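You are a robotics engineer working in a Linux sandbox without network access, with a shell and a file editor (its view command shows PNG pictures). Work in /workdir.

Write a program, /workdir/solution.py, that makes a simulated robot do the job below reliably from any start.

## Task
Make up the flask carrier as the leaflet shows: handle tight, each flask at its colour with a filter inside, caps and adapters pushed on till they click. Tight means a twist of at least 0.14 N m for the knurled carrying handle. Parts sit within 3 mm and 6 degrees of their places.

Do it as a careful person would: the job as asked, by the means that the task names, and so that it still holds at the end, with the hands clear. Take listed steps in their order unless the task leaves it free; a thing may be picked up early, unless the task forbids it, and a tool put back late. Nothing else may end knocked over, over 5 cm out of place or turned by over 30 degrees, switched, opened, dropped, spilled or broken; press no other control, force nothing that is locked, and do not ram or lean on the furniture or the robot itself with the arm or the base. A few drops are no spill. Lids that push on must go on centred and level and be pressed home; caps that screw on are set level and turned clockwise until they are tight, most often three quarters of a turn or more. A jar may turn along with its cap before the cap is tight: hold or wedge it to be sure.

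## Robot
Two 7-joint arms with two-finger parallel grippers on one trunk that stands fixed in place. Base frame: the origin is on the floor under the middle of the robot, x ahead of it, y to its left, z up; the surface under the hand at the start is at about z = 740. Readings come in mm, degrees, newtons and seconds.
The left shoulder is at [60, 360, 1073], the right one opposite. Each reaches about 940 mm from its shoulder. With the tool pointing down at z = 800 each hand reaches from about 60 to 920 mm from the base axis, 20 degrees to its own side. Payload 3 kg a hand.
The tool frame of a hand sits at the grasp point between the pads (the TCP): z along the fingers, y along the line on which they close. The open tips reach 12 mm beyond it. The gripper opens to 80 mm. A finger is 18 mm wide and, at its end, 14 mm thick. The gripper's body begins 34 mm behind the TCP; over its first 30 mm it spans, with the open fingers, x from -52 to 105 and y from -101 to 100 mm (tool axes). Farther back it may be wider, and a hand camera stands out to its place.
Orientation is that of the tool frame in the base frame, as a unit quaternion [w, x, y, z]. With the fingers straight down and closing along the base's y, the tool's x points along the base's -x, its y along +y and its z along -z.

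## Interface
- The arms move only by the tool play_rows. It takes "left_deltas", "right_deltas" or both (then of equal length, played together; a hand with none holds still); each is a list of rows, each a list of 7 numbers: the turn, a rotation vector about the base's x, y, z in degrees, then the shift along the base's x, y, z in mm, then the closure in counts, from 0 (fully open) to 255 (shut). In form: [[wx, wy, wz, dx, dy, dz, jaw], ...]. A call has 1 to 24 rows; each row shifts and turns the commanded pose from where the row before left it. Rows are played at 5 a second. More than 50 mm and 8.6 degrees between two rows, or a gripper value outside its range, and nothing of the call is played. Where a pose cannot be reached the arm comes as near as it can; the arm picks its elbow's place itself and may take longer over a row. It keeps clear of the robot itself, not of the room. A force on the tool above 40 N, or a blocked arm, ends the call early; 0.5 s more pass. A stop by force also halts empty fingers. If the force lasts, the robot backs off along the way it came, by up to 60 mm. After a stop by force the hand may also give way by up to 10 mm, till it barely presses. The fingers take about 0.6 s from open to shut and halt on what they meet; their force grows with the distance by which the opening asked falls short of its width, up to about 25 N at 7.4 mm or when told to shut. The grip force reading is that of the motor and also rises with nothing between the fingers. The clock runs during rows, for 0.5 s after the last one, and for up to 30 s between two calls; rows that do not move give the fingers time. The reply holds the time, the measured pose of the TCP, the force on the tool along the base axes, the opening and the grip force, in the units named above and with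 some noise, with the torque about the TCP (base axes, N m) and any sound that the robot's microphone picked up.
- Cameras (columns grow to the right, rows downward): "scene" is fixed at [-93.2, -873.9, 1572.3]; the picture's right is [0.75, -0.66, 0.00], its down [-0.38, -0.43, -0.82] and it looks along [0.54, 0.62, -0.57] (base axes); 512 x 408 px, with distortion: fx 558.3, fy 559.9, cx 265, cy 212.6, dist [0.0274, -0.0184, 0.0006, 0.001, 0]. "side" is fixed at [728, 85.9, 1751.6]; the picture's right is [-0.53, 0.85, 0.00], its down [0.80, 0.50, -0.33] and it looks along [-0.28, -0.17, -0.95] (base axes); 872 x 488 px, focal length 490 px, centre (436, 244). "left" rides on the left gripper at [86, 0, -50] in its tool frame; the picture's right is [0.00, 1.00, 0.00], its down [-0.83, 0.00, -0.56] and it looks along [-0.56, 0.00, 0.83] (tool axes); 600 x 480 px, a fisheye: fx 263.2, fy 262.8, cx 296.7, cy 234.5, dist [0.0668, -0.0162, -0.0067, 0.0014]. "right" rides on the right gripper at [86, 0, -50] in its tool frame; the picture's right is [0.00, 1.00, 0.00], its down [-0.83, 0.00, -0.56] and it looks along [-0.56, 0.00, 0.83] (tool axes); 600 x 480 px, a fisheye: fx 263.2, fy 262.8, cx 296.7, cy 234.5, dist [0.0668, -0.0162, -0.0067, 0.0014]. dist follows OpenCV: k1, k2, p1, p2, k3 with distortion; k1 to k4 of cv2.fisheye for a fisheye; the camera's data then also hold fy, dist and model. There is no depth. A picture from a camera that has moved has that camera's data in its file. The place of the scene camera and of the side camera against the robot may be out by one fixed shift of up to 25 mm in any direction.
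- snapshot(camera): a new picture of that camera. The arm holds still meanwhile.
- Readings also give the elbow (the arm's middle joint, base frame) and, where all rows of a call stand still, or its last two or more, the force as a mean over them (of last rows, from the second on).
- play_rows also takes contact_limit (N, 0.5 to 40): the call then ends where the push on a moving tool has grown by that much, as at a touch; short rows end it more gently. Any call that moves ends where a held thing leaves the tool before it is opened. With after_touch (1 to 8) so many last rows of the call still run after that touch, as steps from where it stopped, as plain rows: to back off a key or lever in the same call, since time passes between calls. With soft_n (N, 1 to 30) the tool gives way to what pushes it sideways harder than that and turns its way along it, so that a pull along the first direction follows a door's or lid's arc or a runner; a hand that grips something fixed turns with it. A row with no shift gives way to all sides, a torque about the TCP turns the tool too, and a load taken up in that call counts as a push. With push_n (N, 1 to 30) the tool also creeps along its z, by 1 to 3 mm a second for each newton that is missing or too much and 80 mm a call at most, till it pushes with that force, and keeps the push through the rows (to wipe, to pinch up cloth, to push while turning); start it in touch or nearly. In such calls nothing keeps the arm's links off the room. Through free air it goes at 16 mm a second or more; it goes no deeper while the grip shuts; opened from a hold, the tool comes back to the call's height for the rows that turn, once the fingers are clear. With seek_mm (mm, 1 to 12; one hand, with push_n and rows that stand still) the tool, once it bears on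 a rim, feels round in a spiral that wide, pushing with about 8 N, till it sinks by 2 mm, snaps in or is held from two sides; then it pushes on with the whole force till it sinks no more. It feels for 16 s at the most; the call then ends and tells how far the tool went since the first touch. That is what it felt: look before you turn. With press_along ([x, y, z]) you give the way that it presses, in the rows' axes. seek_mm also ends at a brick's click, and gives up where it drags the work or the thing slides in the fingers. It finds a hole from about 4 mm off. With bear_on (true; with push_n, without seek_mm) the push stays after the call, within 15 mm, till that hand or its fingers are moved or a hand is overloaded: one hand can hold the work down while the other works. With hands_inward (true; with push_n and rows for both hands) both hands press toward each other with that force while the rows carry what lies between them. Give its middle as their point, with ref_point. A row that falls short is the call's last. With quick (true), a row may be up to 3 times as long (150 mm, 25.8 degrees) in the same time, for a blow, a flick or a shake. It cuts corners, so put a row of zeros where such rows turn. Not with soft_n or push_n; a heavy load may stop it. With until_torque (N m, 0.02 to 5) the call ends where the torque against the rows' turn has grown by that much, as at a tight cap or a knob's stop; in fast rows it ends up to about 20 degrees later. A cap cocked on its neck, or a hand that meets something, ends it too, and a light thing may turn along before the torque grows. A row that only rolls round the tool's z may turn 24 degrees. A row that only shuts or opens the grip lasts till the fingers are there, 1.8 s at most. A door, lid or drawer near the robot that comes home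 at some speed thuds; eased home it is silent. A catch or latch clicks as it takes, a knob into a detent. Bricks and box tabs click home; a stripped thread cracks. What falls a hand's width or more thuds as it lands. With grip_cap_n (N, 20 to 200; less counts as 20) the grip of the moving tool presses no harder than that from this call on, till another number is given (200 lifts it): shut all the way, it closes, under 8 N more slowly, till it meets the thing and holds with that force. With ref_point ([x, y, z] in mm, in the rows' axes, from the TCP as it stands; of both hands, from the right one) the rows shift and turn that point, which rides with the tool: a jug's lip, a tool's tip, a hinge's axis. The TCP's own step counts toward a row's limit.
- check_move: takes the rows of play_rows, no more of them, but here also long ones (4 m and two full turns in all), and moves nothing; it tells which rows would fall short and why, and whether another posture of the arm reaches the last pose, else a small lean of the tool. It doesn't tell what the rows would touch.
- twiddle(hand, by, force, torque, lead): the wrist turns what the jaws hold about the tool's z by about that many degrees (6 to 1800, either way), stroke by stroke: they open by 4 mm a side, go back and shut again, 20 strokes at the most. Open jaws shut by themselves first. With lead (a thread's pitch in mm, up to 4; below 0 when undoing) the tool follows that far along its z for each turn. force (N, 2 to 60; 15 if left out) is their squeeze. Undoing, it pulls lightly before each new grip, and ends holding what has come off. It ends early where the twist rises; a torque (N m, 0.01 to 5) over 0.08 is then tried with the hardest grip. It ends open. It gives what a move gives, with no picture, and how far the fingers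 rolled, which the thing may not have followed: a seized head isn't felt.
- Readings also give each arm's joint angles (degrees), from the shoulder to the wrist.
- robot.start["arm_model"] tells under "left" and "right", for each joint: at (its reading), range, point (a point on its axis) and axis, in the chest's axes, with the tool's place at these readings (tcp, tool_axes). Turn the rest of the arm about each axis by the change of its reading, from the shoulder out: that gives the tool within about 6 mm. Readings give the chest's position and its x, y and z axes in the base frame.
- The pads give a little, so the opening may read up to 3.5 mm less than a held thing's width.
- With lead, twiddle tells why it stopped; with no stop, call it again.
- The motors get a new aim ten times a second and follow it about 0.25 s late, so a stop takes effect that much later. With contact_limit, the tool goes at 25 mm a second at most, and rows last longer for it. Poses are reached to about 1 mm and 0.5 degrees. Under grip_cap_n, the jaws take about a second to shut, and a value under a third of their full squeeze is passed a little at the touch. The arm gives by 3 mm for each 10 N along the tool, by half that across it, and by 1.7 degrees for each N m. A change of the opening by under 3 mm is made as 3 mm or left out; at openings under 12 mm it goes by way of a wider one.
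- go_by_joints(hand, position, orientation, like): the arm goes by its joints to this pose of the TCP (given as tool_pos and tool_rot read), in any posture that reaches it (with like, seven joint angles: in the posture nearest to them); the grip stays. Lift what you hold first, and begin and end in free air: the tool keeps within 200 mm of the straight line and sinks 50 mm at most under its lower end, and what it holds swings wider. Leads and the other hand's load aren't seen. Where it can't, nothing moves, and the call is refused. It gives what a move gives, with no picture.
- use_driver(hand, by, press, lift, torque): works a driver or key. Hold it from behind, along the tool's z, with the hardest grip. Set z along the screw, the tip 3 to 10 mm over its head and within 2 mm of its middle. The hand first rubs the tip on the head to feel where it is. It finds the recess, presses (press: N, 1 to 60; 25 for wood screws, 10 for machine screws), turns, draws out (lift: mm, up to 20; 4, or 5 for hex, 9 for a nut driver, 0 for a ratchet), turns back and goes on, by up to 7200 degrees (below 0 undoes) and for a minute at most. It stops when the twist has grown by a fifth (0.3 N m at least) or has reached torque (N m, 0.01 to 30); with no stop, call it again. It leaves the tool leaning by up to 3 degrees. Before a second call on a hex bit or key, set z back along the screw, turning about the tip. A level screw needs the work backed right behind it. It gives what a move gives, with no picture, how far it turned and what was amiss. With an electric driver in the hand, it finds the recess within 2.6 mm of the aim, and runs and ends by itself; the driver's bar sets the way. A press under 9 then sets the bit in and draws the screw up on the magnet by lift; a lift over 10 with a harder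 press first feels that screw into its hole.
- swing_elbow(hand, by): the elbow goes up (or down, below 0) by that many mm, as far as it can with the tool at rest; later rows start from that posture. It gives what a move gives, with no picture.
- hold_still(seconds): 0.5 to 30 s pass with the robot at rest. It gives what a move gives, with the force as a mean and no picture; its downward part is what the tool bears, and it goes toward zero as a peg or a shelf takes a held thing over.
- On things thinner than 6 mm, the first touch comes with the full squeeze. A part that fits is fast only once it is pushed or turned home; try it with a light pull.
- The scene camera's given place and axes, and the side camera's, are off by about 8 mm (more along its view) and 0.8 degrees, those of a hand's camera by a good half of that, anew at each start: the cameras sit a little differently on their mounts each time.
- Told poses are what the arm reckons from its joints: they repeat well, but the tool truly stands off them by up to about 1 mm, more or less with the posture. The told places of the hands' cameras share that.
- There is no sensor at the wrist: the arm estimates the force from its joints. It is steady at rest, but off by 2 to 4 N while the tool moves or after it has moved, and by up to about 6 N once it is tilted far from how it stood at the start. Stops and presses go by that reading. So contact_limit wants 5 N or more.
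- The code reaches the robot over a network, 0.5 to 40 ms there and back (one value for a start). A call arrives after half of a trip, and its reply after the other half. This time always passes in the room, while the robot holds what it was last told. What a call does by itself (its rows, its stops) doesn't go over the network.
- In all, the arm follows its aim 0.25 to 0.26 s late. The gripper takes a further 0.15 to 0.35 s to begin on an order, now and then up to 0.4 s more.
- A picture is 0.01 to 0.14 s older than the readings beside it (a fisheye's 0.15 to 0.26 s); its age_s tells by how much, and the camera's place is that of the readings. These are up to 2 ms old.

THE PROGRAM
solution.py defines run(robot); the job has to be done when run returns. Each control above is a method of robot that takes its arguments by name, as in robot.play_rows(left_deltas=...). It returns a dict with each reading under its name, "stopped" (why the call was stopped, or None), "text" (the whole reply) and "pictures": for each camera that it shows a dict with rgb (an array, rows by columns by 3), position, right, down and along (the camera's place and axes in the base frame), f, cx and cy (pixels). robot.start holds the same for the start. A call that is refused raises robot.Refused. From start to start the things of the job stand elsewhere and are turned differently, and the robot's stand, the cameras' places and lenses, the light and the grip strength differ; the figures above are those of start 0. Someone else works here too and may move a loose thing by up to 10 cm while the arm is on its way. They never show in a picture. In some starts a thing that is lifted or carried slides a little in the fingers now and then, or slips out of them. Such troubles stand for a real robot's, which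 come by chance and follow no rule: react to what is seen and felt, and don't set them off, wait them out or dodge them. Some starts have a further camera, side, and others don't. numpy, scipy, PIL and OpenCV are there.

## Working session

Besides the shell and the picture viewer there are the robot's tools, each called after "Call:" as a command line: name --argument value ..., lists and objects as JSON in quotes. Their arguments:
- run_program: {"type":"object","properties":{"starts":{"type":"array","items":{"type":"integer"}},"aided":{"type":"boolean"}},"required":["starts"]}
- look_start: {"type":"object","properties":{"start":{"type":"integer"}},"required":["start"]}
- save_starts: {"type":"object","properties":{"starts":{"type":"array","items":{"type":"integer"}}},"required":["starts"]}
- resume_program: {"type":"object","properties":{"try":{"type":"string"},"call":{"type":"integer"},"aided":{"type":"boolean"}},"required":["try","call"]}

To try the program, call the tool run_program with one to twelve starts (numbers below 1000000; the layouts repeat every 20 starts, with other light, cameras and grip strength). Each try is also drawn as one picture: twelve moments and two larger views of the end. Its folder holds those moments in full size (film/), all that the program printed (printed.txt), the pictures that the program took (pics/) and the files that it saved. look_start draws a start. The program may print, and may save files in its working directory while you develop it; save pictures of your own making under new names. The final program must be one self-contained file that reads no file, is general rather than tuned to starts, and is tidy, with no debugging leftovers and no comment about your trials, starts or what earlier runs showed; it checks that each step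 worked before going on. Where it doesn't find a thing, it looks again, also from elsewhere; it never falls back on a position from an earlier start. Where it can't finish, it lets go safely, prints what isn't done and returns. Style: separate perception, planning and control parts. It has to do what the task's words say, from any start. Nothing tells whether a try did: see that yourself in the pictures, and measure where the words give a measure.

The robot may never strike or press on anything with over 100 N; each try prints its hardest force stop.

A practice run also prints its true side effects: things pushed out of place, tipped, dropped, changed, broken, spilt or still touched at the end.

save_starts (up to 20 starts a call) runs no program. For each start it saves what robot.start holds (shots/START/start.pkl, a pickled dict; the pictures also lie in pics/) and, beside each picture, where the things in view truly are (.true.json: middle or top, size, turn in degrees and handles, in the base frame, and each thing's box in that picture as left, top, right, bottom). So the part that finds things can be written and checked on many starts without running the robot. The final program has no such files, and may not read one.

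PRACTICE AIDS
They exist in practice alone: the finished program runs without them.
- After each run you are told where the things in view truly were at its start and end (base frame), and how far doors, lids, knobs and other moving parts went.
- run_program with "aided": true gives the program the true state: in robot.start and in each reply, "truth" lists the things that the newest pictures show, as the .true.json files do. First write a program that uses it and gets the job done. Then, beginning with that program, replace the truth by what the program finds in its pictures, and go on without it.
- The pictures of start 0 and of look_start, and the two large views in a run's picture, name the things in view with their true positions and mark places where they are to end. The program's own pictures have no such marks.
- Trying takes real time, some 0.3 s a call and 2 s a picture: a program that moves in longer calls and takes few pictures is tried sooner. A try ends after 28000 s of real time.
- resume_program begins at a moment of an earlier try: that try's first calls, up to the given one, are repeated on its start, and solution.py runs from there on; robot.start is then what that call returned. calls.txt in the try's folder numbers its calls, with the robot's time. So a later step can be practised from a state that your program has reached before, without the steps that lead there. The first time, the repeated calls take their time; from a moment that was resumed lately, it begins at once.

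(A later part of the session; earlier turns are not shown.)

```bash
cd /workdir && cat src/d_scene.py
```

```text
FLAT = (4, 4, 0.01, 0.01, 0.01, 2)  # slack of a thing that can only slide and turn on the bench
BENCH = np.array([[250.0, -580.0], [930.0, 470.0]])  # where the things of the job may be


def round_about(point, reach):
    """The part of the bench within reach of a point, as its two corners."""
    return np.clip([point[:2] - reach, point[:2] + reach], *BENCH)


def right_way_round(T, views, others):
    """Of an adapter's pose and the same turned end for end, the one whose flange is where the pictures show it."""
    def merit(U):
        flange = fit(FLANGE, U, views, np.ones(6), pose(apply(U, FLANGE.middle)), others)
        return quality(ADAPTER, U, views, others) + quality(FLANGE, flange, views, others)
    return max((T, fit(ADAPTER, T @ END_FOR_END, views, (1.5, 1.5, 1, 3, 3, 3), others=others, rough=True)), key=merit)


class Scene:
    """What is known of the bench: the carrier with what is seated on it, the loose parts, and the rest."""

    def __init__(self):
        self.carrier = self.tray = self.mat = self.leaflet = None
        self.loose = []
        self.seated = {}  # by (kind, colour of the well); the handle's colour is None

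    def things(self, *without):
        everything = [self.carrier, self.tray, self.mat, self.leaflet, *self.loose, *self.seated.values()]
        return [thing for thing in everything if thing is not None and thing not in without]

    def loose_of(self, kind):
        return [thing for thing in self.loose if thing.kind is kind]

    def stack(self, colour):
        """What is seated in one well, from the bottom up."""
        return [thing for (_, well), thing in self.seated.items() if well == colour]

    def support(self, kind, colour):
        """The thing that takes a part."""
        if kind is ADAPTER_KIND:
            return self.seated[CAP_KIND, colour]
        return self.seated[FLASK_KINDS[colour], colour] if kind in (FILTER_KIND, CAP_KIND) else self.carrier

    def goal(self, kind, colour):
        """Where a part belongs. Adapters lean away from the carrier's labels."""
        T, support = self.carrier.pose @ pose((WELL_X.get(colour, 0.0), 0, kind.seat)), self.support(kind, colour)
        if support is not self.carrier:
            T[:2, 3] = apply(support.pose, support.shape.solids[-1].b)[:2]
        return T

    def bench(self):
        """Two corners of the stretch round the fixtures that is sure to be bench."""
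        fixtures = np.vstack([thing.skin for thing in (self.carrier, self.tray, self.mat) if thing])[:, :2]
        return np.array([fixtures.min(axis=0) - (30, 150), fixtures.max(axis=0) + (100, 0)])

    def on_bench(self, points):
        low, high = self.bench()
        return ((points[:, :2] > low) & (points[:, :2] < high)).all(axis=1)

    def resting_places(self, corners, spacing):
        """A grid of points on the bench, the mat, the tray and the carrier."""
        places = grid((*corners[0], TABLE_Z), (*corners[1], TABLE_Z), spacing)
        for thing in (self.mat, self.tray, self.carrier):
            for solid in thing.shape.solids if thing else ():
                local = apply(inverse(thing.pose), places)
                local[:, 2] = solid.high[2] - 1
                places[solid.holds(local), 2] = TABLE_Z + solid.high[2]
        return places

    def settled(self, thing):
        """The pose that a part takes when it comes to rest on the surface beneath its middle."""
        R = thing.pose[:3, :3]
        R = swing(R @ resting_up(thing.shape, R[2]), Z) @ R
        return resting_on(thing.shape, R, self.resting_places([thing.middle[:2]] * 2, 1.0)[0])

    def find_fixture(self, shape, turns, corners, views, sure):
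        """The carrier, the tray, the mat or the leaflet, or None."""
        places = grid((*corners[0], TABLE_Z), (*corners[1], TABLE_Z), 6.0 if shape in (CARRIER, LEAFLET) else 4.0)
        poses = [fit(shape, T, views, FLAT, rough=True) for T in candidates(shape, turns, places, views[:2], 4)]
        best = max(poses, key=lambda T: quality(shape, T, views))
        return Thing(shape, best) if quality(shape, best, views) >= sure else None

    def move_carrier(self, T):
        change = T @ inverse(self.carrier.pose)
        for thing in (self.carrier, *self.seated.values()):
            thing.pose = rigid(change @ thing.pose)

    def find_carrier(self, views, corners, turns):
        found = self.find_fixture(CARRIER, turns, corners, views, 0.33)
        if found and self.carrier:
            self.move_carrier(found.pose)
        self.carrier = self.carrier or found
        return found is not None

    def confirm_carrier(self, view, held=()):
        """Corrects the carrier's pose by a new view. False if it is not there."""
        others = self.things(self.carrier) + list(held)
        T = fit(CARRIER, self.carrier.pose, [view], (1.5, 1.5, 0.01, 0.01, 0.01, 0.5), others=others)
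        if quality(CARRIER, T, [view], others) < 0.3:
            return False
        self.move_carrier(T)
        return True

    def _standing_in_holes(self, kind, views):
        """Parts of this kind that stand in the block's holes, with their qualities."""
        if kind is HANDLE_KIND:
            guesses = [pose(HANDLE_HOLE)]
        else:
            guesses = [pose(hole - X, turn(Y, 4) @ turn(Z, -90)) for hole in ADAPTER_HOLES if kind is ADAPTER_KIND]
        for guess in guesses if self.tray else ():
            thing = Thing(kind.shape, self.tray.pose @ guess, kind, in_hole=True)
            yield self._refit(thing, views, rough=True), thing

    def _refit(self, thing, views, rough=False, slack=None):
        """Fits a loose part to some views, as far as it can have shifted and turned where it lies."""
        others, frame = self.things(thing), None
        if thing.in_hole:
            slack, frame = (0.7, 0.7, 0.3, 1, 1, 4 if thing.kind is ADAPTER_KIND else 0.01), pose(thing.pose[:3, 3])
        thing.pose = fit(thing.shape, thing.pose, views, slack, frame, others, rough)
        if thing.kind is ADAPTER_KIND and not thing.in_hole:
            thing.pose = right_way_round(thing.pose, views, others)
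        return quality(thing.shape, thing.pose, views, others)

    def _lying_about(self, kind, turns, views, corners, count):
        """Parts of this kind that may rest somewhere in one of the given ways, with their qualities."""
        upright = len(turns) == 1
        places = self.resting_places(corners, 2.5 if upright else 4.0)
        tilt = {FILTER_KIND: 12, CAP_KIND: 6}.get(kind, 0.3) if upright else 10
        slack = (2.5, 2.5, 3, tilt, tilt, 0.01 if upright else 6)
        for T in candidates(kind.shape, turns, places, views[:3 if upright else 2], 4 + 3 * count):
            thing = Thing(kind.shape, T, kind)
            if not self._clashes(thing, 0.4):
                yield self._refit(thing, views, True, slack), thing

    def _clashes(self, thing, share):
        skin = thing.skin
        solid = [other for other in self.things(thing, self.mat) if not (thing.in_hole and other is self.tray)]
        twins = [other for other in self.loose_of(thing.kind) if np.linalg.norm(other.middle - thing.middle) < 16]
        return bool(twins) or any(other.holds(skin).mean() > share for other in solid)

    def discover(self, kind, views, corners, total, ways=None):
        """Adds loose parts of a kind, as some views show them, till there are so many. True if there are."""
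        def missing():
            return total - len(self.loose_of(kind))
        for turns in [None] + kind.rests[:ways]:
            if missing() <= 0:
                break
            found = self._lying_about(kind, turns, views, corners, missing()) if turns else self._standing_in_holes(kind, views)
            for merit, thing in sorted(found, key=lambda entry: -entry[0]):
                if missing() > 0 and merit >= kind.sure and not self._clashes(thing, 0.15):
                    self.loose.append(thing)
        return missing() <= 0

    def confirm(self, thing, views):
        """Corrects a loose part's pose by close views. False if it is no longer there."""
        spin = 0.01 if thing.kind is not ADAPTER_KIND and thing.tilt < 45 else 3
        tilt = 0.2 if thing.kind in FLASK_KINDS.values() and thing.tilt < 10 else 1.5 * len(views)
        guesses, trials = [(thing.pose, 1.5, 1.15), (thing.pose, 7.0, 1.0)], []
        if thing.tilt > 10:
            guesses.append((self.settled(thing), 3.0, 1.15))
        for guess, slip, favour in guesses:
            trial = Thing(thing.shape, guess, thing.kind, thing.in_hole)
            self.loose[self.loose.index(thing)] = trial
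            merit = self._refit(trial, views, slip > 2, (slip, slip, 0.8 * len(views), tilt, tilt, spin))
            self.loose[self.loose.index(trial)] = thing
            trials.append((merit * favour, merit, trial.pose))
        _, merit, T = max(trials, key=lambda entry: entry[0])
        if merit >= 0.8 * thing.kind.sure:
            thing.pose = T
        return merit >= 0.8 * thing.kind.sure

    def confirm_held(self, thing, grip, *views):
        """Corrects the pose of a part that may have slid, swung or rolled between the pads. The first view is its hand's."""
        others, hand, trials = self.things(thing), views[0].tool, []
        narrowed = views[0].opening / grip.width if thing.kind.squash else 1.0
        squash = hand @ np.diag([1, narrowed, 1, 1]) @ inverse(hand)
        axis = thing.pose[:3, :3] @ grip.axis
        across = unit(np.cross(hand[:3, 1], axis))
        frame = pose(apply(thing.pose, grip.point), np.column_stack([across, np.cross(axis, across), axis]))
        roll = 4.0 if thing.kind is ADAPTER_KIND else 0.01
        for slack, favour in (((0.3, 0.2, 0.3, 0.3, 0.6, roll), 1.2), ((3, 0.3, 5, 1, 8, 2 * roll), 1.0),
                              ((6, 0.3, 9, 1, 16, 3 * roll), 0.9)):
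            T = fit(thing.shape, squash @ thing.pose, views, slack, frame, others, rough=favour <= 1)
            merit = quality(thing.shape, T, views, others)
            trials.append((merit * favour, merit, T))
        _, merit, T = max(trials, key=lambda entry: entry[0])
        thing.pose = rigid(inverse(squash) @ T)
        return merit

    def confirm_support(self, thing, view, held):
        """Corrects by a view where a seated part stands in the play of its well."""
        others = self.things(thing) + [held]
        T = fit(thing.shape, thing.pose, [view], (1.2, 1.2, 0.2, 0.2, 0.2, 0.01), others=others)
        if quality(thing.shape, T, [view], others) >= 0.7 * thing.kind.sure:
            thing.pose = T

    def confirm_seated(self, thing, views):
        """Measures how a part sits that has just been put in its place. False if it is not there."""
        others, trials = self.things(thing), []
        roll = 6.0 if thing.kind is ADAPTER_KIND else 0.01
        for slack, favour in (((1, 1, 0.6, 0.6, 0.6, roll), 1.25), ((1.5, 1.5, 4, 6, 6, 2 * roll), 1.0)):
            T = fit(thing.shape, thing.pose, views, slack, pose(thing.pose[:3, 3]), others, rough=favour == 1)
            merit = quality(thing.shape, T, views, others)
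            trials.append((merit * favour, merit, T))
        _, merit, T = max(trials, key=lambda entry: entry[0])
        if merit >= 0.7 * thing.kind.sure:
            thing.pose = T
        return merit >= 0.7 * thing.kind.sure

    def flaw(self, thing, colour):
        """What is wrong with how a seated part sits, or None."""
        off = inverse(self.goal(thing.kind, colour)) @ thing.pose
        if abs(off[2, 3]) > 2.7:
            return f"it sits {off[2, 3]:.0f} mm too high"
        if thing.tilt > 4:
            return f"it leans by {thing.tilt:.0f} degrees"
        if thing.kind is ADAPTER_KIND and abs(heading(off[:3, 0])) > 2.5:
            return f"it is turned by {heading(off[:3, 0]):.0f} degrees"
        return None
```

```bash
cd /workdir && cat src/e_planning.py
```

```text
# ======================================================================================
# Planning
# ======================================================================================

SIDES = {"left": 1.0, "right": -1.0}
STANDOFF = 60.0  # a grasp is looked at from this far back along the tool
HANDOVER = np.array([500.0, 0.0, 1010.0])


class Reach:
    """How far an arm's joints stay from their ends at a tool pose, in the best posture with the elbow up."""

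    def __init__(self, side, model, chest):
        points, axes, tcp = np.array(model["point"]), np.array(model["axis"]), np.array(model["tcp"])
        tool_z, forearm = unit(tcp - points[6]), points[4] - points[3]
        self.shoulder = points[1] + chest
        self.upper, self.fore = np.linalg.norm(points[3] - points[1]), np.linalg.norm(forearm)
        self.kink = np.radians(angle_between(forearm, axes[4] * np.sign(axes[4] @ forearm)))
        self.length, self.offset = (tcp - points[5]) @ tool_z, np.linalg.norm(np.cross(tcp - points[5], tool_z))
        low, high = model["range"][6]
        rolls = np.tile(np.linspace(low, high, 42), 2)[:, None]  # each roll of the hand leaves two postures
        self.branch = np.repeat([-1, 1], 42)[:, None]
        self.rolls, self.roll_margin = np.radians(rolls) * np.sign(axes[6] @ tool_z), np.minimum(rolls - low, high - rolls)

    def solve(self, tools):
        """For poses of the tool: the margin in degrees (below 0 is out of reach), the wrists and the elbows."""
        def dot(a, b):
            return np.sum(a * b, axis=-1, keepdims=True)
        x, y, z, tcp = (tools[:, None, :3, column] for column in range(4))
        out = np.sin(self.rolls) * y - np.cos(self.rolls) * x
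        wrist = tcp - self.length * z - self.offset * out
        span = np.linalg.norm(wrist - self.shoulder, axis=-1, keepdims=True)
        along = (wrist - self.shoulder) / span
        dip = np.arccos(np.clip((span ** 2 + self.fore ** 2 - self.upper ** 2) / (2 * span * self.fore), -1, 1))
        share = np.cos(dip + self.kink) / np.hypot(dot(z, along), dot(out, along))
        bend = np.arctan2(dot(out, along), dot(z, along)) + self.branch * np.arccos(np.clip(share, -1, 1))
        forearm = np.cos(bend) * z + np.sin(bend) * out
        bulge = unit(dot(forearm, along) * along - forearm)
        swivel = angle_between(bulge, Z - along[..., 2:] * along)[..., None]
        wring = angle_between(np.cross(out, z), np.cross(bulge, along))[..., None]
        margins = np.min(np.broadcast_arrays(
            self.roll_margin - swivel / 2, 95 - np.abs(wrap(np.degrees(bend), 62) - 62), 135 - wring, 70 - 1.5 * swivel,
            np.where(np.abs(share) > 1.02, -90, 90),
            (self.upper + self.fore - 12 - span) / 2 - swivel / 4, (span - 230) / 2 - swivel / 4), axis=0)[..., 0]
        best = np.arange(len(tools)), np.argmax(np.minimum(margins, 40) - swivel[..., 0] / 10, axis=1)
        elbow = wrist - self.fore * (along * np.cos(dip) - bulge * np.sin(dip))
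        return margins[best], wrist[best], elbow[best]

    def margin(self, *tools):
        return self.solve(np.array(tools))[0].min()

    def balls(self, tool):
        """Middles of balls of 65 mm radius that cover the wrist and the forearm."""
        _, wrist, elbow = self.solve(tool[None])
        return np.linspace(wrist[0], elbow[0], 5)


def corners_of(boxes, grow=0.0):
    return np.array([[box.low - grow, box.high + grow] for box in boxes])


HAND_BULK = corners_of(HAND_BODY + [HAND_CAMERA], 2.0)
HAND_SKIN = np.vstack([box.skin(12.0) for box in HAND_BODY + [HAND_CAMERA]])


def hand_boxes(opening, swept=0.0):
    """The hand's boxes as pairs of corners; swept covers its way back along the tool too."""
    boxes = np.vstack([corners_of(fingers(opening)), HAND_BULK])
    boxes[:, 0, 2] -= swept
    return boxes


def hand_skin(tool, opening):
    return apply(tool, np.vstack([HAND_SKIN] + [box.skin(4.0) for box in fingers(opening)]))


def lowest_point(boxes, T):
    return T[2, 3] + (boxes * T[2, :3]).min(axis=1).sum(axis=1).min()


def gap(boxes, T, cloud, bench=True):
    """The least distance (at most 30) from boxes at a pose to a cloud of points and to the bench."""
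    local, least = (cloud - T[:3, 3]) @ T[:3, :3], 30.0
    local = local[((local > boxes[:, 0].min(axis=0) - least) & (local < boxes[:, 1].max(axis=0) + least)).all(axis=1)]
    if len(local):
        outside = np.maximum(boxes[:, 0, None] - local, local - boxes[:, 1, None])
        least = min(least, (np.linalg.norm(np.maximum(outside, 0), axis=2) + np.minimum(outside.max(axis=2), 0)).min())
    return min(least, lowest_point(boxes, T) - TABLE_Z) if bench else least


def backed(tool, distance):
    return shifted(tool, -distance * tool[:3, 2])


def between(start, end, count, laps=0):
    """Poses from start to end: the lean of the tool and its turn round the vertical change evenly."""
    def split(T):
        lean = swing(-Z, T[:3, 2])
        return rotation_vector(lean), heading((lean.T @ T[:3, :3] @ DOWN)[:, 0])
    (lean0, yaw0), (lean1, yaw1) = split(start), split(end)
    yaw = wrap(yaw1 - yaw0)
    yaw -= 360 * laps * np.sign(yaw)
    return [pose(start[:3, 3] + part * (end[:3, 3] - start[:3, 3]),
                 turn(lean0 + part * (lean1 - lean0), 1.0) @ turn(Z, yaw0 + part * yaw) @ DOWN)
            for part in np.linspace(0, 1, count + 1)[1:]]


def levelled(thing):
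    """A round part's pose, spun round its axis so that its x is level."""
    if thing.kind is ADAPTER_KIND:
        return thing.pose
    axis = thing.pose[:3, 2]
    level = unit(np.cross(Z, axis)) if thing.tilt > 3 else unit(X - axis[0] * axis)
    return pose(thing.pose[:3, 3], np.column_stack([level, np.cross(axis, level), axis]))


@dataclass
class Grasp:
    side: str
    grip: Grip
    tool: np.ndarray  # the tool's pose in the base frame
    opening: float
    cost: float


HANDING_COST, MOVING_COST, DRAGGING_COST, VAGUE_COST = 10.0, 26.0, 34.0, 70.0  # of the detours that may follow a grasp


class Planner:
    """Chooses grasps, viewpoints and ways that the arms reach and that keep clear of the things."""

    def __init__(self, scene, arms):
        self.scene, self.arms = scene, arms
        self.shunned = []  # tool poses at which a grasp has failed

    def cloud(self, *without):
        return np.vstack([np.empty((0, 3))] + [thing.skin for thing in self.scene.things(*without)])

    def other_arm(self, side):
        """Points on the other arm's hand and forearm."""
        arm = self.arms[other(side)]
        ball = 65 * unit(Box((-1, 1), (-1, 1), (-1, 1)).skin(0.6))
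        return np.vstack([hand_skin(arm.pose, arm.opening)] + [middle + ball for middle in arm.reach.balls(arm.pose)])

    def room(self, side, tool, boxes, cloud):
        """The least distance from a hand and its forearm to a cloud and to the bench."""
        least = gap(boxes, tool, cloud)
        balls = self.arms[side].reach.balls(tool)
        high = cloud[cloud[:, 2] > balls[:, 2].min() - 100]
        if len(high):
            least = min(least, np.linalg.norm(high - balls[:, None], axis=2).min() - 65)
        return min(least, balls[:, 2].min() - 65 - TABLE_Z)

    def _ranked(self, side, tools, costs, judge, present=None, least=6.0):
        """Those of some tool poses that are in reach by the least margin and that the judge lets pass, the cheapest first.

        The judge gets a pose's index and gives None, or a further cost with a finding. Yields the whole cost and that
        finding. Turning away from the present pose, or else from facing ahead, costs a little too.
        """
        reach, tools = self.arms[side].reach, np.array(tools).reshape(-1, 4, 4)
        leans = angle_between(tools[:, :3, 2], -Z)
        chosen, queue = np.flatnonzero(leans < 65), []
        if len(chosen):
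            margins = np.minimum(reach.solve(tools[chosen])[0], reach.solve(pose(70 * Z) @ tools[chosen])[0])
            for i, margin in zip(chosen[margins > least], margins[margins > least]):
                ahead = turn(Z, heading(tools[i, :3, 3] - reach.shoulder)) @ DOWN if present is None else present[:3, :3]
                turned = np.degrees(np.arccos(np.clip((np.sum(tools[i, :3, :3] * ahead) - 1) / 2, -1, 1)))
                cost = costs[i] + (leans[i] / 30) ** 2 + max(0, 35 - margin) / 8 + max(0, 14 - margin)
                cost += turned / (90 if present is None else 25)
                heapq.heappush(queue, (cost, i, None))
        while queue:
            cost, i, verdict = heapq.heappop(queue)
            if verdict:
                yield cost, verdict[1]
            elif verdict := judge(i):
                heapq.heappush(queue, (cost + verdict[0], i, verdict))

    def grasps(self, side, thing, grips, present=None):
        """The grasps on a part as it lies, the best first. Grips is a dict of the grips to try with a cost for each."""
        own, cloud, frame = thing.skin, self.cloud(thing), levelled(thing)
        cloud = cloud[np.linalg.norm(cloud - thing.middle, axis=1) < 450]
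        near = cloud[np.linalg.norm(cloud - thing.middle, axis=1) < 130]
        options = [(grip, frame @ grip.tool(spin)) for grip in grips for spin in grip.spins]

        def judge(i):
            grip, tool = options[i]
            shut, verdicts = corners_of(fingers(grip.width + 1)), []
            if gap(shut, tool, near) < 0.5 or gap(shut, tool, own, False) < -1:
                return None
            lifted = min(gap(hand_boxes(grip.width), shifted(tool, rise * Z), cloud) for rise in (15, 35, 60))
            for play in (18, 12, 7):
                boxes = hand_boxes(grip.width + play, STANDOFF)
                room = min(lifted, self.room(side, backed(tool, 4.0), boxes, cloud))
                if room > -0.5 and gap(boxes, tool, near) > -0.5 and gap(boxes, tool, own, False) > 0.5:
                    failures = sum(close(tool, failed, 8, 25) for failed in self.shunned)
                    verdicts.append((60 / (room + 1.5) ** 2 + (18 - play) / 4 + 8 * failures, (grip, tool, grip.width + play)))
                    if room > 4:
                        break
            return min(verdicts, key=lambda verdict: verdict[0], default=None)

        costs = [grip.cost + grips[grip] for grip, _ in options]
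        for cost, finding in self._ranked(side, [tool for _, tool in options], costs, judge, present):
            yield Grasp(side, *finding, cost)

    def seating(self, side, kind, colour, held, width, present=None, least=1.0):
        """The cost and the best tool pose at which a part held like this (its pose in the tool frame) is seated."""
        cloud, goal = self.cloud(*self.scene.stack(colour)), self.scene.goal(kind, colour)
        spins = [0.0] if kind is ADAPTER_KIND else np.arange(0.0, 360, 15)
        if present is not None and kind is not ADAPTER_KIND:
            now = present @ held
            spins += heading((swing(now[:3, 2], Z) @ now[:3, :3])[:, 0]) - heading(goal[:3, 0])
        tools = [goal @ pose(R=turn(Z, spin)) @ inverse(held) for spin in spins]

        def judge(i):
            room = min([self.room(side, tools[i], hand_boxes(width + 9, STANDOFF), cloud)]
                       + [gap(hand_boxes(width), shifted(tools[i], rise * Z), cloud) for rise in (15, 35, 60)])
            return (10 / room, tools[i]) if room > 1 else None

        return next(self._ranked(side, tools, np.zeros(len(tools)), judge, present, least), None)

    def seatable(self, kind, colour):
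        """For each hand, the grips with which it can seat a part, with the costs of that."""
        found = {side: {grip: self.seating(side, kind, colour, inverse(grip.tool(grip.spins[0])), grip.width, least=7.0)
                        for grip in kind.seating_grips} for side in SIDES}
        return {side: {grip: seating[0] for grip, seating in found[side].items() if seating} for side in SIDES}

    def plan(self, thing, seatable, sides=tuple(SIDES), present=None, final=False):
        """The grasp that best brings a loose part on toward its place, with the whole cost, or None.

        The part may go there straight, by way of the other hand, or (unless final) first into the open to be taken anew.
        """
        kind, best, most = thing.kind, None, np.inf
        every_grip = dict.fromkeys(kind.seating_grips + kind.passing_grips + kind.moving_grips, 0.0)

        def can_hand_over(grasp):
            return self.handing(grasp.side, thing, inverse(grasp.tool) @ thing.pose, grasp.grip, seatable[other(grasp.side)])

        def can_move(grasp):
            return self.setting_down(grasp.side, thing, inverse(grasp.tool) @ thing.pose, grasp.grip, seatable)

        def can_drag(grasp):
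            return self.dragging(grasp.side, thing, grasp.tool)

        ways = [(0.0, side, seatable[side], None, 1) for side in sides]
        ways += [(HANDING_COST, side, dict.fromkeys(kind.passing_grips, min(seatable[other(side)].values())), can_hand_over, 20)
                 for side in sides if seatable[other(side)]]
        if not final:
            ways += [(MOVING_COST, side, every_grip, can_move, 6) for side in sides]
            ways += [(DRAGGING_COST, side, dict.fromkeys(kind.dragging_grips, 0.0), can_drag, 6) for side in sides]
            ways += [(VAGUE_COST, side, every_grip, None, 1) for side in sides]
        for detour, side, grips, works, tries in ways:
            for grasp in itertools.islice(self.grasps(side, thing, grips, present), tries if detour < most else 0):
                grasp.cost += detour
                if grasp.cost >= most:
                    break
                if works is None or works(grasp) is not None:
                    best, most = grasp, grasp.cost
                    break
        return best

    def handing(self, side, thing, held, grip, new_grips):
        """The giving hand's pose and the other hand's grasp for a hand-over to one of some grips (with costs), or None."""
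        taker, options, cloud = other(side), [], self.cloud(thing)
        giver = inverse(held)  # all is first worked out in the part's frame
        giver_skin = np.vstack([hand_skin(backed(giver, back), grip.width + 10) for back in (0, 25)])
        for new_grip in sorted(new_grips, key=lambda new: new.cost + new_grips[new])[:5]:
            for tool in map(new_grip.tool, new_grip.spins):
                room = gap(hand_boxes(new_grip.width + 18, STANDOFF), tool, giver_skin, False)
                if room > 3 and angle_between(tool[:3, 2], giver[:3, 2]) > 55:
                    options += [(new_grip.cost + new_grips[new_grip] + 10 / room + cost, new_grip, T @ giver, T @ tool)
                                for cost, T in self._meetings(side, giver, tool)]
        for cost, new_grip, giving, taking in sorted(options, key=lambda option: option[0])[:40]:
            apart = np.linalg.norm(self.arms[side].reach.balls(giving)[:, None] - self.arms[taker].reach.balls(taking), axis=2)
            if apart.min() > 170 and min(gap(hand_boxes(40), T, cloud) for T in (giving, taking)) > 20:
                return giving, Grasp(taker, new_grip, taking, new_grip.width + 18, cost)
        return None

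    def _meetings(self, side, giver, taker):
        """Poses of the part, with their costs, at which both hands reach it, each from its own side."""
        inward = unit(SIDES[side] * (taker[:3, 2] - giver[:3, 2]))
        onward = unit(taker[:3, 2] + giver[:3, 2] + 0.01 * giver[:3, 0])
        onward = unit(onward - onward @ inward * inward)
        own = np.column_stack([np.cross(onward, inward), inward, -onward])
        turns = [turn(Z, yaw) @ turn(Y, -pitch) @ own.T for yaw in (-30, 0, 30) for pitch in (-40, -20, 0, 20, 40)]
        poses = np.array([pose(HANDOVER - R @ taker[:3, 3], R) for R in turns])
        margins = np.minimum(self.arms[side].reach.solve(poses @ giver)[0], self.arms[other(side)].reach.solve(poses @ taker)[0])
        return [(max(0, 50 - margin) / 6, T) for margin, T in zip(margins, poses) if margin > 10]

    def open_places(self, cloud):
        """Points, well apart, on free stretches of the bench among the fixtures and on the tray, with how free they are."""
        scene = self.scene
        places = scene.resting_places(scene.bench() + ((70, 0), (-70, 0)), 10.0)
        free = np.zeros(len(places))
        for level in (TABLE_Z, TABLE_Z + SHEET):
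            here = places[:, 2] == level
            others = np.vstack([places[~here], cloud[cloud[:, 2] > level + 1]] + [thing.skin for thing in [scene.mat] if thing])
            free[here] = np.minimum(cKDTree(others[:, :2]).query(places[here, :2])[0], 80)
        kept = []
        for i in np.argsort(-free):
            if free[i] > 35 and all(np.linalg.norm(places[i] - places[j]) > 70 for j in kept):
                kept.append(i)
        return places[kept], free[kept]

    def setting_down(self, side, thing, held, grip, seatable=None, anyhow=False):
        """The tool pose at which a held part lies in the open, so that it can go on from there if seatable is given.

        With anyhow it is stood there just as it hangs, even if it will topple.
        """
        cloud, up, options, costs = self.cloud(thing), -held[2, :3], [], []
        if not anyhow:
            stands = thing.kind.rests[0] is UPRIGHT and abs(up[2]) > 0.6
            up = np.sign(up[2]) * Z if stands else resting_up(thing.shape, up)
        rest, boxes = swing(up, Z) if up[2] > -0.99 else DOWN, hand_boxes(grip.width + 18)
        for (place, free), R in itertools.product(zip(*self.open_places(cloud)), yaws(45)):
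            T = resting_on(thing.shape, R @ rest, place)
            drop = 1 + max(0.0, place[2] - lowest_point(boxes, T @ inverse(held)))
            if drop < 12:
                options.append((T, shifted(T @ inverse(held), drop * Z)))
                costs.append((80 - free) / 10 + np.linalg.norm(place - thing.middle) / 200 + drop)

        def judge(i):
            T, tool = options[i]
            laid = Thing(thing.shape, T, thing.kind)
            around = cloud[cloud[:, 2] > laid.skin[:, 2].min()]
            if len(around) and cKDTree(laid.skin).query(around, distance_upper_bound=10)[0].min() < 10:
                return None
            if self.room(side, backed(tool, 5.0), hand_boxes(grip.width + 18, STANDOFF), around) < 4:
                return None
            return (0.0, tool) if seatable is None or self.plan(laid, seatable, final=True) else None

        best = next(self._ranked(side, [tool for _, tool in options], costs, judge), None)

    def dragging(self, side, thing, tool):
        """The level shift that best slides a part away from what lies beside it, or None if none gains much room."""
        cloud, skin = self.cloud(thing), thing.skin
        cloud = cloud[cloud[:, 2] > skin[:, 2].min() + 1]
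        tree, options = cKDTree(cloud), []
        nearest = tree.query(skin)[0].min()
        for way in spokes(Z, 1.0, 0.3) if nearest < 25 else ():
            rooms = [tree.query(skin + distance * way)[0].min() for distance in (8, 16, 28, 40)]
            clear = all(gap(hand_boxes(30), shifted(tool, distance * way + Z), cloud, False) > 0 for distance in (16, 28, 40))
            if clear and min(rooms) > nearest and rooms[-1] > nearest + 10 and self.scene.on_bench(skin + 40 * way).all():
                options.append((sum(rooms), 40 * way))
        options = [option for option in options if self.arms[side].reach.margin(shifted(tool, option[1])) > 3]
        return max(options, key=lambda option: option[0])[1] if options else None

    def viewpoint(self, side, target, distance, yaw, slant, lowest=0.0):
        """A tool pose from which the camera sees a target, about as asked, or None."""
        cloud, arm = np.vstack([self.cloud(), self.other_arm(side)]), self.arms[side]
        for further, veer in itertools.product((0, 25, 50, 90, 140), (0, 25, -25)):
            R = turn(Z, yaw + veer) @ turn(Y, max(0.0, 22 - slant)) @ DOWN
            sight = turn(Z, yaw + veer) @ turn(Y, -slant) @ -Z
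            tool = pose(target - (distance + further) * sight - R @ HAND_CAMERA_AT, R)
            if tool[2, 3] >= lowest and arm.reach.margin(tool) > 8 and self.room(side, tool, self._load(side), cloud) > 15:
                return tool
        return None

    def _load(self, side):
        """The boxes of a hand as it is now, with what it holds."""
        arm = self.arms[side]
        if arm.part is None:
            return hand_boxes(80.0)
        skin = apply(arm.held, arm.part.shape.skin)
        return np.vstack([hand_boxes(arm.opening), [[skin.min(axis=0), skin.max(axis=0)]]])

    def route(self, side, end, opening=None):
        """The legs of a clear way, each a list of poses: up, across and down again. None if there is none.

        A long way passes over the height of all loose things, since they may have been moved.
        """
        arm = self.arms[side]
        start, cloud = arm.pose, np.vstack([self.cloud(arm.part), self.other_arm(side)])
        boxes = self._load(side) if arm.part or opening is None else np.vstack([hand_boxes(opening), hand_boxes(arm.opening)])
        ends = min(self.room(side, T, boxes, cloud) for T in (start, end))
        top, far = max(start[2, 3], end[2, 3]), np.linalg.norm((end - start)[:2, 3]) > 100
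        floor = max((thing.skin[:, 2].max() for thing in self.scene.loose), default=TABLE_Z) if far else TABLE_Z
        for height in [None] + list(np.arange(top, max(top, 1130) + 1, 20)):
            over = [T if height is None else shifted(T, (height - T[2, 3]) * Z) for T in (start, end)]
            count = 2 + int(np.linalg.norm(over[1][:3, 3] - over[0][:3, 3]) / 20
                            + np.linalg.norm(rotation_vector(end[:3, :3] @ start[:3, :3].T)) / 8)
            across = max((between(*over, count * (1 + 3 * laps), laps) for laps in (0, 1)),
                         key=lambda poses: self._passable(side, poses))
            need = min(14.0, ends - 1) if height is None and count < 5 else 14.0
            if all(min(lowest_point(boxes, T) - floor, self.room(side, T, boxes, cloud)) > need for T in across[:-1]):
                return [across] if height is None else [[over[0]], across, [end]]
        return None

    def _passable(self, side, poses):
        """The least margin of reach along a way; all good ways rate the same."""
        return min(self.arms[side].reach.margin(*poses), 3.0)


def other(side):
    return "left" if side == "right" else "right"
```

```bash
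cd /workdir && cat src/f_control.py src/z_debug.py
```

```text
# ======================================================================================
# Control
# ======================================================================================

STILL = np.zeros(6)  # a row that does not move
GIVE = 0.3  # mm by which the arm gives along the tool for each newton
TIGHT = 0.14  # N m
PROBES = np.diff(np.vstack([0 * X] + [radius * spokes(Z, radius, 1.6) for radius in (1.5, 3.0, 4.5)]), axis=0)


class Setback(Exception):
    """A move or a step did not end as planned."""


class Link:
    """The robot, with its newest readings."""

    def __init__(self, robot):
        self.robot, self.readings = robot, robot.start

    def call(self, control, **arguments):
        try:
            self.readings = getattr(self.robot, control)(**arguments)
        except self.robot.Refused as refusal:
            raise Setback(f"the robot refused {control}: {refusal}") from refusal
        return self.readings["stopped"]


def rows_along(start, poses, stride):
    """Rows of turn and shift that lead from one pose through others, gently at both ends."""
    path = np.array([start, *poses])
    places, turns = path[:, :3, 3], Rotation.from_matrix(path[:, :3, :3])
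    efforts = np.maximum(np.linalg.norm(np.diff(places, axis=0), axis=1) / stride,
                         np.degrees((turns[1:] * turns[:-1].inv()).magnitude()) / 7.5)
    marks = np.cumsum([0, *(efforts + 1e-6)])
    paces = np.ones(int(np.ceil(marks[-1] + 1.2)) if marks[-1] > 0.2 else 1)
    paces[[0, -1]] = 0.4
    stations = np.minimum(np.cumsum([0, *paces]) / paces.sum() * marks[-1], marks[-1])
    places = np.column_stack([np.interp(stations, marks, column) for column in places.T])
    turns = Slerp(marks, turns)(stations)
    return list(np.hstack([(turns[1:] * turns[:-1].inv()).as_rotvec(degrees=True), np.diff(places, axis=0)]))


class Arm:
    """One arm with its hand and its camera. While it holds a part, held is that part's pose in the tool frame."""

    def __init__(self, link, side):
        start = link.readings
        self.link, self.side = link, side
        self.reach = Reach(side, start["arm_model"][side], np.array(start["chest position"]))
        self.camera = Camera(start["pictures"][side])
        self.jaw = 0
        self.part = self.grip = self.held = None

    def reading(self, name):
        return np.array(self.link.readings[f"{self.side}_{name}"], float)

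    @property
    def pose(self):
        return pose(self.reading("tool_pos"), Rotation.from_quat(np.roll(self.reading("tool_rot"), -1)).as_matrix())

    @property
    def opening(self):
        return float(self.reading("gripper_width"))

    def look(self):
        picture = self.link.robot.snapshot(camera=self.side)["pictures"][self.side]
        return View(self.camera, picture, self.pose, self.opening)

    def play(self, steps, **options):
        """Plays rows of turn and shift, and keeps track of the part in the hand. Gives why they were stopped, or None."""
        for first in range(0, len(steps), 24):
            rows = [[*map(float, step), self.jaw] for step in steps[first:first + 24]]
            stopped = self.link.call("play_rows", **{self.side + "_deltas": rows}, **options)
            if self.part:
                self.part.pose = self.pose @ self.held
                if stopped:
                    self.link.call("hold_still", seconds=0.8)
                if self.opening < 0.5 * self.grip.width:
                    self.part = None
                    raise Setback("the part slipped out of the hand")
            if stopped:
                return stopped
        return None

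    def follow(self, legs, stride=45.0):
        """Goes along legs, each a list of poses, and makes sure that the last pose is reached."""
        stride, start, end, steps = min(stride, 35.0) if self.part else stride, self.pose, legs[-1][-1], []
        for leg in legs:
            if not close(start, leg[-1], 0.2, 0.1):
                steps += rows_along(start, leg, stride)
                start = leg[-1]
        stopped = self.play(steps + [STILL])
        if not stopped and not close(self.pose, end, 3, 1.5):
            stopped = self.play(rows_along(self.pose, [end], 15.0) + [STILL])
        if stopped or not close(self.pose, end, 3, 1.5):
            raise Setback(f"the {self.side} arm did not get there: {stopped or 'it fell short'}")

    def move(self, end, stride=25.0):
        self.follow([[end]], stride)

    def settle(self, end):
        """Goes to a pose close by, as exactly as the arm can."""
        for _ in range(3):
            if not close(self.pose, end, 0.45, 0.25):
                self.move(end, 15.0)

    def creep(self, end):
        """Goes slowly to a pose, or till the hand touches something. Gives by how much it falls short."""
        way = unit(end[:3, 3] - self.pose[:3, 3])
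        self.play(rows_along(self.pose, [end], 8.0) + [STILL], contact_limit=8.0)
        return (end[:3, 3] - self.pose[:3, 3]) @ way

    def set_jaws(self, opening):
        """Asks for an opening; the fingers follow during the next rows."""
        self.jaw = int(round(255 * (1 - min(opening, 80.0) / 80)))

    def shut(self, opening=0.0):
        self.set_jaws(opening)
        self.play([STILL] * 3)

    def let_go(self, opening):
        self.part = None
        self.set_jaws(opening)
        self.play([STILL] * 3)

    def take(self, part, grasp):
        """From the standoff, goes round a part and shuts the fingers on it."""
        standoff = backed(grasp.tool, STANDOFF)
        self.set_jaws(grasp.opening)
        self.move(standoff)
        self.move(backed(grasp.tool, 28.0))
        self.settle(backed(grasp.tool, 28.0))
        short = self.creep(grasp.tool)
        end = backed(grasp.tool, short) if short > 1.2 else grasp.tool
        if short < 2.5:
            self.move(end)
            self.shut(grasp.grip.width * (1 - part.kind.squash) if part.kind.squash else 0.0)
            if -5.5 < self.opening - grasp.grip.width < 3.5:
                self.part, self.grip, self.held = part, grasp.grip, inverse(end) @ part.pose
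                return
        found = f"the fingers shut to {self.opening:.0f} mm" if short < 2.5 else f"the hand touched {short:.0f} mm early"
        self.let_go(grasp.opening)
        self.move(standoff)
        raise Setback(found)

    def feel(self, *shifts):
        """Goes by some small shifts. Gives the upward force on the tool there."""
        self.play([np.array([0, 0, 0, *shift]) for shift in shifts] + [STILL, STILL])
        return self.reading("mean force")[2]

    def lower(self, depth, entry, lowest, force):
        """Feeds the held part step by step toward its seat, which lies so deep below.

        It ends where the part is as low as asked or bears with the force asked. Where the part fails to enter, it is
        lifted and tried at spots ever farther round. Gives the height over the seat, and whether the part clicked
        there. The load is taken off again.
        """
        seat, clicked, probes = self.pose[2, 3] - depth, False, list(PROBES)
        unloaded, load = self.feel(-1.5 * Z), 0.0
        for _ in range(60 + len(probes)):
            height = self.pose[2, 3] - seat
            entering = height > entry - 4
            bears = load > min(force, 8.0 if entering else 14.0 if clicked else force)
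            if height < lowest + 0.4 or (bears and not (entering and probes)):
                break
            if bears:
                lift = GIVE * load + 2
                load = self.feel(lift * Z, 0 * Z, probes.pop(0), 0 * Z, -lift / 2 * Z, -lift / 2 * Z) - unloaded
            else:
                step = 1.2 if load > 7 or height < max(lowest, 0) + 4 else 2.0 if entering or load > 4 else 3.5
                load = self.feel(-min(step, height - lowest) * Z) - unloaded
            clicked |= "snap" in self.link.readings.get("heard", "") and self.pose[2, 3] - seat < 8
        if load > 3:
            self.feel(GIVE * (load - 2) * Z)
        return height, clicked

    def twist_felt(self, count, enough=np.inf):
        """The torque about the vertical during some small clockwise turns, which end early once it is high enough."""
        readings = []
        while len(readings) < 3 or (len(readings) < count and np.mean(readings[-3:]) < enough):
            self.play([np.array([0, 0, -1.2, 0, 0, 0]), STILL])
            readings.append(self.reading("torque")[2])
        return np.mean(readings[-4:])

    def screw_down(self):
        """Turns the held handle clockwise till it bears well over the twist that counts as tight. True if it does."""
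        opening, self.part = self.grip.width + 12, None
        for _ in range(4):
            if self.link.call("twiddle", hand=self.side, by=900, force=20, torque=0.2, lead=1.5):
                idle = self.twist_felt(5)
                self.shut()
                borne = self.twist_felt(8, idle + 2 * TIGHT) - idle
                self.let_go(opening)
                if borne > 1.5 * TIGHT:
                    return True
        return False




# ---------------- development only ----------------
import pickle, io, time, sys, traceback, copy
RESUME = None      # (run folder, index of saved state)
EXTRA = False
OFFSET = None
ONLY = None        # stop after so many steps
_G = {}
def _names():
    out = {}
    def add(name, v):
        if isinstance(v, (Kind, Shape, Grip)): out.setdefault(id(v), (name, v))
        if isinstance(v, Kind):
            for i, g in enumerate(v.seating_grips + v.passing_grips + v.moving_grips + list(v.dragging_grips)): add(f"{name}.g{i}", g)
    for k, v in list(globals().items()):
        if k.isupper():
                for kk, vv in v.items(): add(f"{k}.{kk}", vv)
            else: add(k, v)
    return out
def _dumps(obj):
    names = _names(); f = io.BytesIO()
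    class P(pickle.Pickler):
        def persistent_id(s, o):
            if id(o) in names: return names[id(o)][0]
            if isinstance(o, type) and globals().get(o.__name__) is o: return 'class:' + o.__name__
    P(f).dump(obj); return f.getvalue()
def _loads(b):
    names = dict(_names().values())
    class U(pickle.Unpickler):
        def persistent_load(s, n): return globals()[n[6:]] if n.startswith('class:') else names.get(n)
    return U(io.BytesIO(b)).load()
def _state(job):
    return _dumps(dict(scene=vars(job.scene), job={k: v for k, v in vars(job).items() if k not in ('link', 'arms', 'scene', 'planner')},
                       arms={s: dict(mount=a.camera.mount, jaw=a.jaw, part=a.part, grip=a.grip, held=a.held) for s, a in job.arms.items()}))
def _restore(job, b):
    st = _loads(b); vars(job.scene).update(st['scene']); vars(job).update(st['job'])
    if 'done' not in st['job']: job.done = set(job.scene.seated); job.fastened = set(job.done)
    for s, d in st['arms'].items():
        job.arms[s].camera.mount = d.pop('mount'); vars(job.arms[s]).update(d)
def _strip(r):
    r = dict(r); r['pictures'] = {c: {k: v for k, v in p.items() if k != 'rgb'} for c, p in r.get('pictures', {}).items()}; r.pop('text', None); return r
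class _Spy:
    def __init__(s, robot, start):
        s.r, s.start, s.Refused, s.log, s.states, s.truth, s.t, s.base = robot, start, robot.Refused, [], [], start.get('truth', []), start.get('time', 0), 0
    def __getattr__(s, name):
        def f(**k):
            try: r = getattr(s.r, name)(**k)
            except s.Refused as e:
                s.log.append((name, k, str(e))); raise
            s.log.append((name, k, _strip(r))); s.t = r.get('time', s.t)
            if name == 'snapshot': s.truth = r.get('truth', []); _watch(s)
            if r.get('stopped') or r.get('heard'): _say(f"[{name}] stopped={str(r.get('stopped'))[:150]} heard={r.get('heard')}")
            return r
        return f
def _say(*a): print(f"   #{_G['spy'].base + len(_G['spy'].log)} t{_G['spy'].t:.0f}", *a)
_OUT = []
def print(*a):
    line = ' '.join(map(str, a)); _OUT.append(line)
    if _G.get('offline'): sys.stdout.write(line + '\n')
    elif not line.startswith(' ') and not line.endswith(': done'): sys.stdout.write(line[-400:] + '\n')
def _watch(s):
    known = _G.setdefault('known', {}); job = _G.get('job')
    for t in s.truth:
        c = np.array(t['centre']); ps = known.setdefault(t['name'], [])
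        hands = [a for a in job.arms.values() if np.linalg.norm(a.pose[:3, 3] - c) < 75 and a.part] if job else []
        if hands and hands[0].part and _true(hands[0].part) is t and np.linalg.norm(hands[0].part.middle - c) < 30:
            a = hands[0]; _say(f"   in hand: true {np.round(apply(inverse(a.pose), c), 1)} tilt {t['tilt']} believed {np.round(apply(a.held, a.part.shape.middle), 1)} w {a.opening}")
        elif not any(np.linalg.norm(c - p) < 3.5 for p in ps):
            if s.log: _say('   NEW POS', t['name'], c, 'yaw', t['yaw'], 'tilt', t['tilt'])
            ps.append(c)
_KEY = {'handle': 'handle', 'filter': 'filter', 'cap': 'rubber cap', 'adapter': 'adapter'}
def _true(thing):
    n = thing.kind.name if thing.kind else 'carrier'
    key = _KEY.get(n, n.replace(' flask', '-taped'))
    ts = [t for t in _G['spy'].truth if key in t['name']]
    return min(ts, key=lambda t: np.linalg.norm(np.array(t['centre']) - thing.middle)) if ts else None
def _err(thing):
    t = _true(thing); s = f"at {np.round(thing.middle, 1)} tilt {thing.tilt:.1f}"
    if t and np.linalg.norm(thing.middle - t['centre']) < 40: s += f" | err {np.round(thing.middle - t['centre'], 1)} true tilt {t.get('tilt')}"
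    return s
def _wrap(cls, name, after=None, before=None):
    old = getattr(cls, name)
    def new(self, *a, **k):
        if before: before(self, *a, **k)
        t = time.process_time(); r = old(self, *a, **k)
        if after: after(self, r, time.process_time() - t, *a, **k)
        return r
    setattr(cls, name, new)
def _save():
    s = _G['spy']
    if not _G.get('offline'): open('debug.txt', 'w').write('\n'.join(_OUT) + '\n')
    if not _G.get('offline'): pickle.dump(dict(start=_strip(s.start), log=s.log, states=s.states, base=s.base, start_rgb={h: s.start['pictures'][h]['rgb'] for h in SIDES}), open('log.pkl', 'wb'))
def _before_attempt(job, kind, colour):
    _G['job'] = job; s = _G['spy']; s.states.append((s.base + len(s.log), step_name(kind, colour), _state(job))); _say(f"== state {len(s.states) - 1}: {step_name(kind, colour)}")
def _after_survey(job, r, dt):
    if ONLY == 0: _before_attempt(job, HANDLE_KIND, None)
    _G['spy'].truth = _G['spy'].start.get('truth', [])
    _say(f"survey cpu {dt:.0f}", {s: np.round(a.camera.mount[:3, 3], 1).tolist() for s, a in job.arms.items()}, 'fixtures', [t and np.round(t.middle).tolist() for t in (job.scene.tray, job.scene.mat, job.scene.leaflet)])
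    for t in [job.scene.carrier] + job.scene.loose: print('      ', t.kind.name if t.kind else 'carrier', 'hole' * t.in_hole, _err(t))
def _g(p): return f"{p.side} tilt {p.grip.tilt} pt {np.round(p.grip.point)} depth {p.grip.depth} open {p.opening} yaw {heading(-p.tool[:3, 0]):.0f} lean {angle_between(p.tool[:3, 2], -Z):.0f} cost {p.cost:.1f}"
def _hook():
    _wrap(Job, 'attempt', before=_before_attempt)
    _wrap(Job, 'survey', _after_survey)
    _wrap(Job, 'choose', lambda j, r, dt, *a: _say(f"choose {dt:.1f}s {_g(r[1])}"))
    _wrap(Job, 'show', lambda j, r, dt, *a: _say(f"show {r and _g(r)}"))
    _wrap(Job, 'set_down', lambda j, r, dt, *a, **k: _say(f"set_down {r} {dt:.1f}s", r and _err(j.scene.loose[-1])))
    _wrap(Job, 'hand_over', lambda j, r, dt, *a: _say(f"hand_over {r} {dt:.1f}s"))
    _wrap(Job, 'let_lie', lambda j, r, dt, *a: _say(f"let lie", _err(j.scene.loose[-1])))
    _wrap(Scene, 'confirm', lambda sc, r, dt, th, vs: _say(f"confirm {r} q {quality(th.shape, th.pose, vs, sc.things(th)):.2f}", _err(th)))
    _wrap(Scene, 'confirm_held', lambda sc, r, dt, th, g, *v: _say(f"held q {r:.2f} moved {np.round(apply(inverse(v[0].tool), th.middle) - apply(inverse(v[0].tool), _G['m']), 1)}", _err(th)), lambda sc, th, *v: _G.update(m=th.middle))
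    _wrap(Scene, 'confirm_seated', lambda sc, r, dt, th, vs: _say(f"seated {th.kind.name} {r} q {quality(th.shape, th.pose, vs, sc.things(th)):.2f} dz {th.pose[2, 3] - TABLE_Z - th.kind.seat:.1f}", _yaw(sc, th), _err(th)))
    _wrap(Scene, 'confirm_support', lambda sc, r, dt, th, v, h: _say(f"support {th.kind.name} q {quality(th.shape, th.pose, [v], sc.things(th) + [h]):.2f}", _err(th)))
    _wrap(Scene, 'discover', lambda sc, r, dt, k, *a, **kw: _say(f"discover {k.name} {r} {len(sc.loose_of(k))} {dt:.0f}s") if not r or _G['spy'].states else None)
    _wrap(Scene, 'confirm_carrier', lambda sc, r, dt, v, h=(): _say(f"carrier {r} q {quality(CARRIER, sc.carrier.pose, [v], sc.things(sc.carrier) + list(h)):.2f} yaw {heading(sc.carrier.pose[:3, 0]):.1f}", _err(sc.carrier)))
    _wrap(Arm, 'take', lambda a, r, dt, p, g: _say(f"took w {a.opening} F {a.reading('finger_force')} {_g(g)}") or (EXTRA and a.look()))
    _wrap(Job, 'pick', lambda j, r, dt, *a: EXTRA and r.look())
    _wrap(Arm, 'twist_felt', lambda a, r, dt, *k: _say('twist', np.round(r, 2).tolist()))
    _wrap(Arm, 'feel', lambda a, r, dt, *d: _G.setdefault('feel', []).append('P' * (len(d) > 1) + f"{a.pose[2, 3]:.1f}:{r:.0f}" + '*' * bool(a.link.readings.get('heard'))))
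    _wrap(Arm, 'lower', lambda a, r, dt, *k: _say('lower', np.round(r[0], 1), r[1], ' '.join(_G.pop('feel')), 'F', a.reading('mean force').round(1)))
    if OFFSET:
        old = Job.line_up
        def line_up(job, arm, colour):
            d = old(job, arm, colour); arm.move(shifted(arm.pose, np.array(OFFSET))); return d
        Job.line_up = line_up
def _yaw(sc, th):
    t = _true(th)
    return f"yaw {wrap(heading(th.pose[:3, 0]) - heading(sc.carrier.pose[:3, 0])):.1f} true {t and wrap(t['yaw'] - heading(sc.carrier.pose[:3, 0])):.1f}" if th.kind is ADAPTER_KIND and t else ''
_run = run
def run(robot):
    np.set_printoptions(suppress=True, precision=1)
    start = robot.start
    if RESUME:
        old = pickle.load(open(f'/workdir/runs/{RESUME[0]}/log.pkl', 'rb')); n, name, blob = old['states'][RESUME[1]]
        start = {**old['start'], **start, 'arm_model': old['start']['arm_model'], 'pictures': {h: dict(old['start']['pictures'][h], rgb=old['start_rgb'][h]) for h in SIDES}}
        last = [r for _, _, r in old['log'][:n - old['base']] if isinstance(r, dict) and 'left_tool_pos' in r]
        if last and 'left_tool_pos' not in robot.start: start.update({k: v for k, v in last[-1].items() if k != 'pictures'})
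    spy = _G['spy'] = _Spy(robot, start)
    _watch(spy)
    if RESUME:
        spy.base = n; Job.survey = lambda job: _restore(job, blob)
    do = Job.do_step
    def do_step(job, kind, colour):
        if (kind, colour) in job.done: return
        _G['n'] = _G.get('n', 0) + 1
        if ONLY is not None and _G['n'] > ONLY: raise Setback('enough')
        do(job, kind, colour)
    Job.do_step = do_step
    _hook(); t = time.process_time()
    try: _run(spy)
    except Exception:
        if _G.get('offline'): raise
        print(traceback.format_exc())
    _say(f"end cpu {time.process_time() - t:.0f}"); _save()
```

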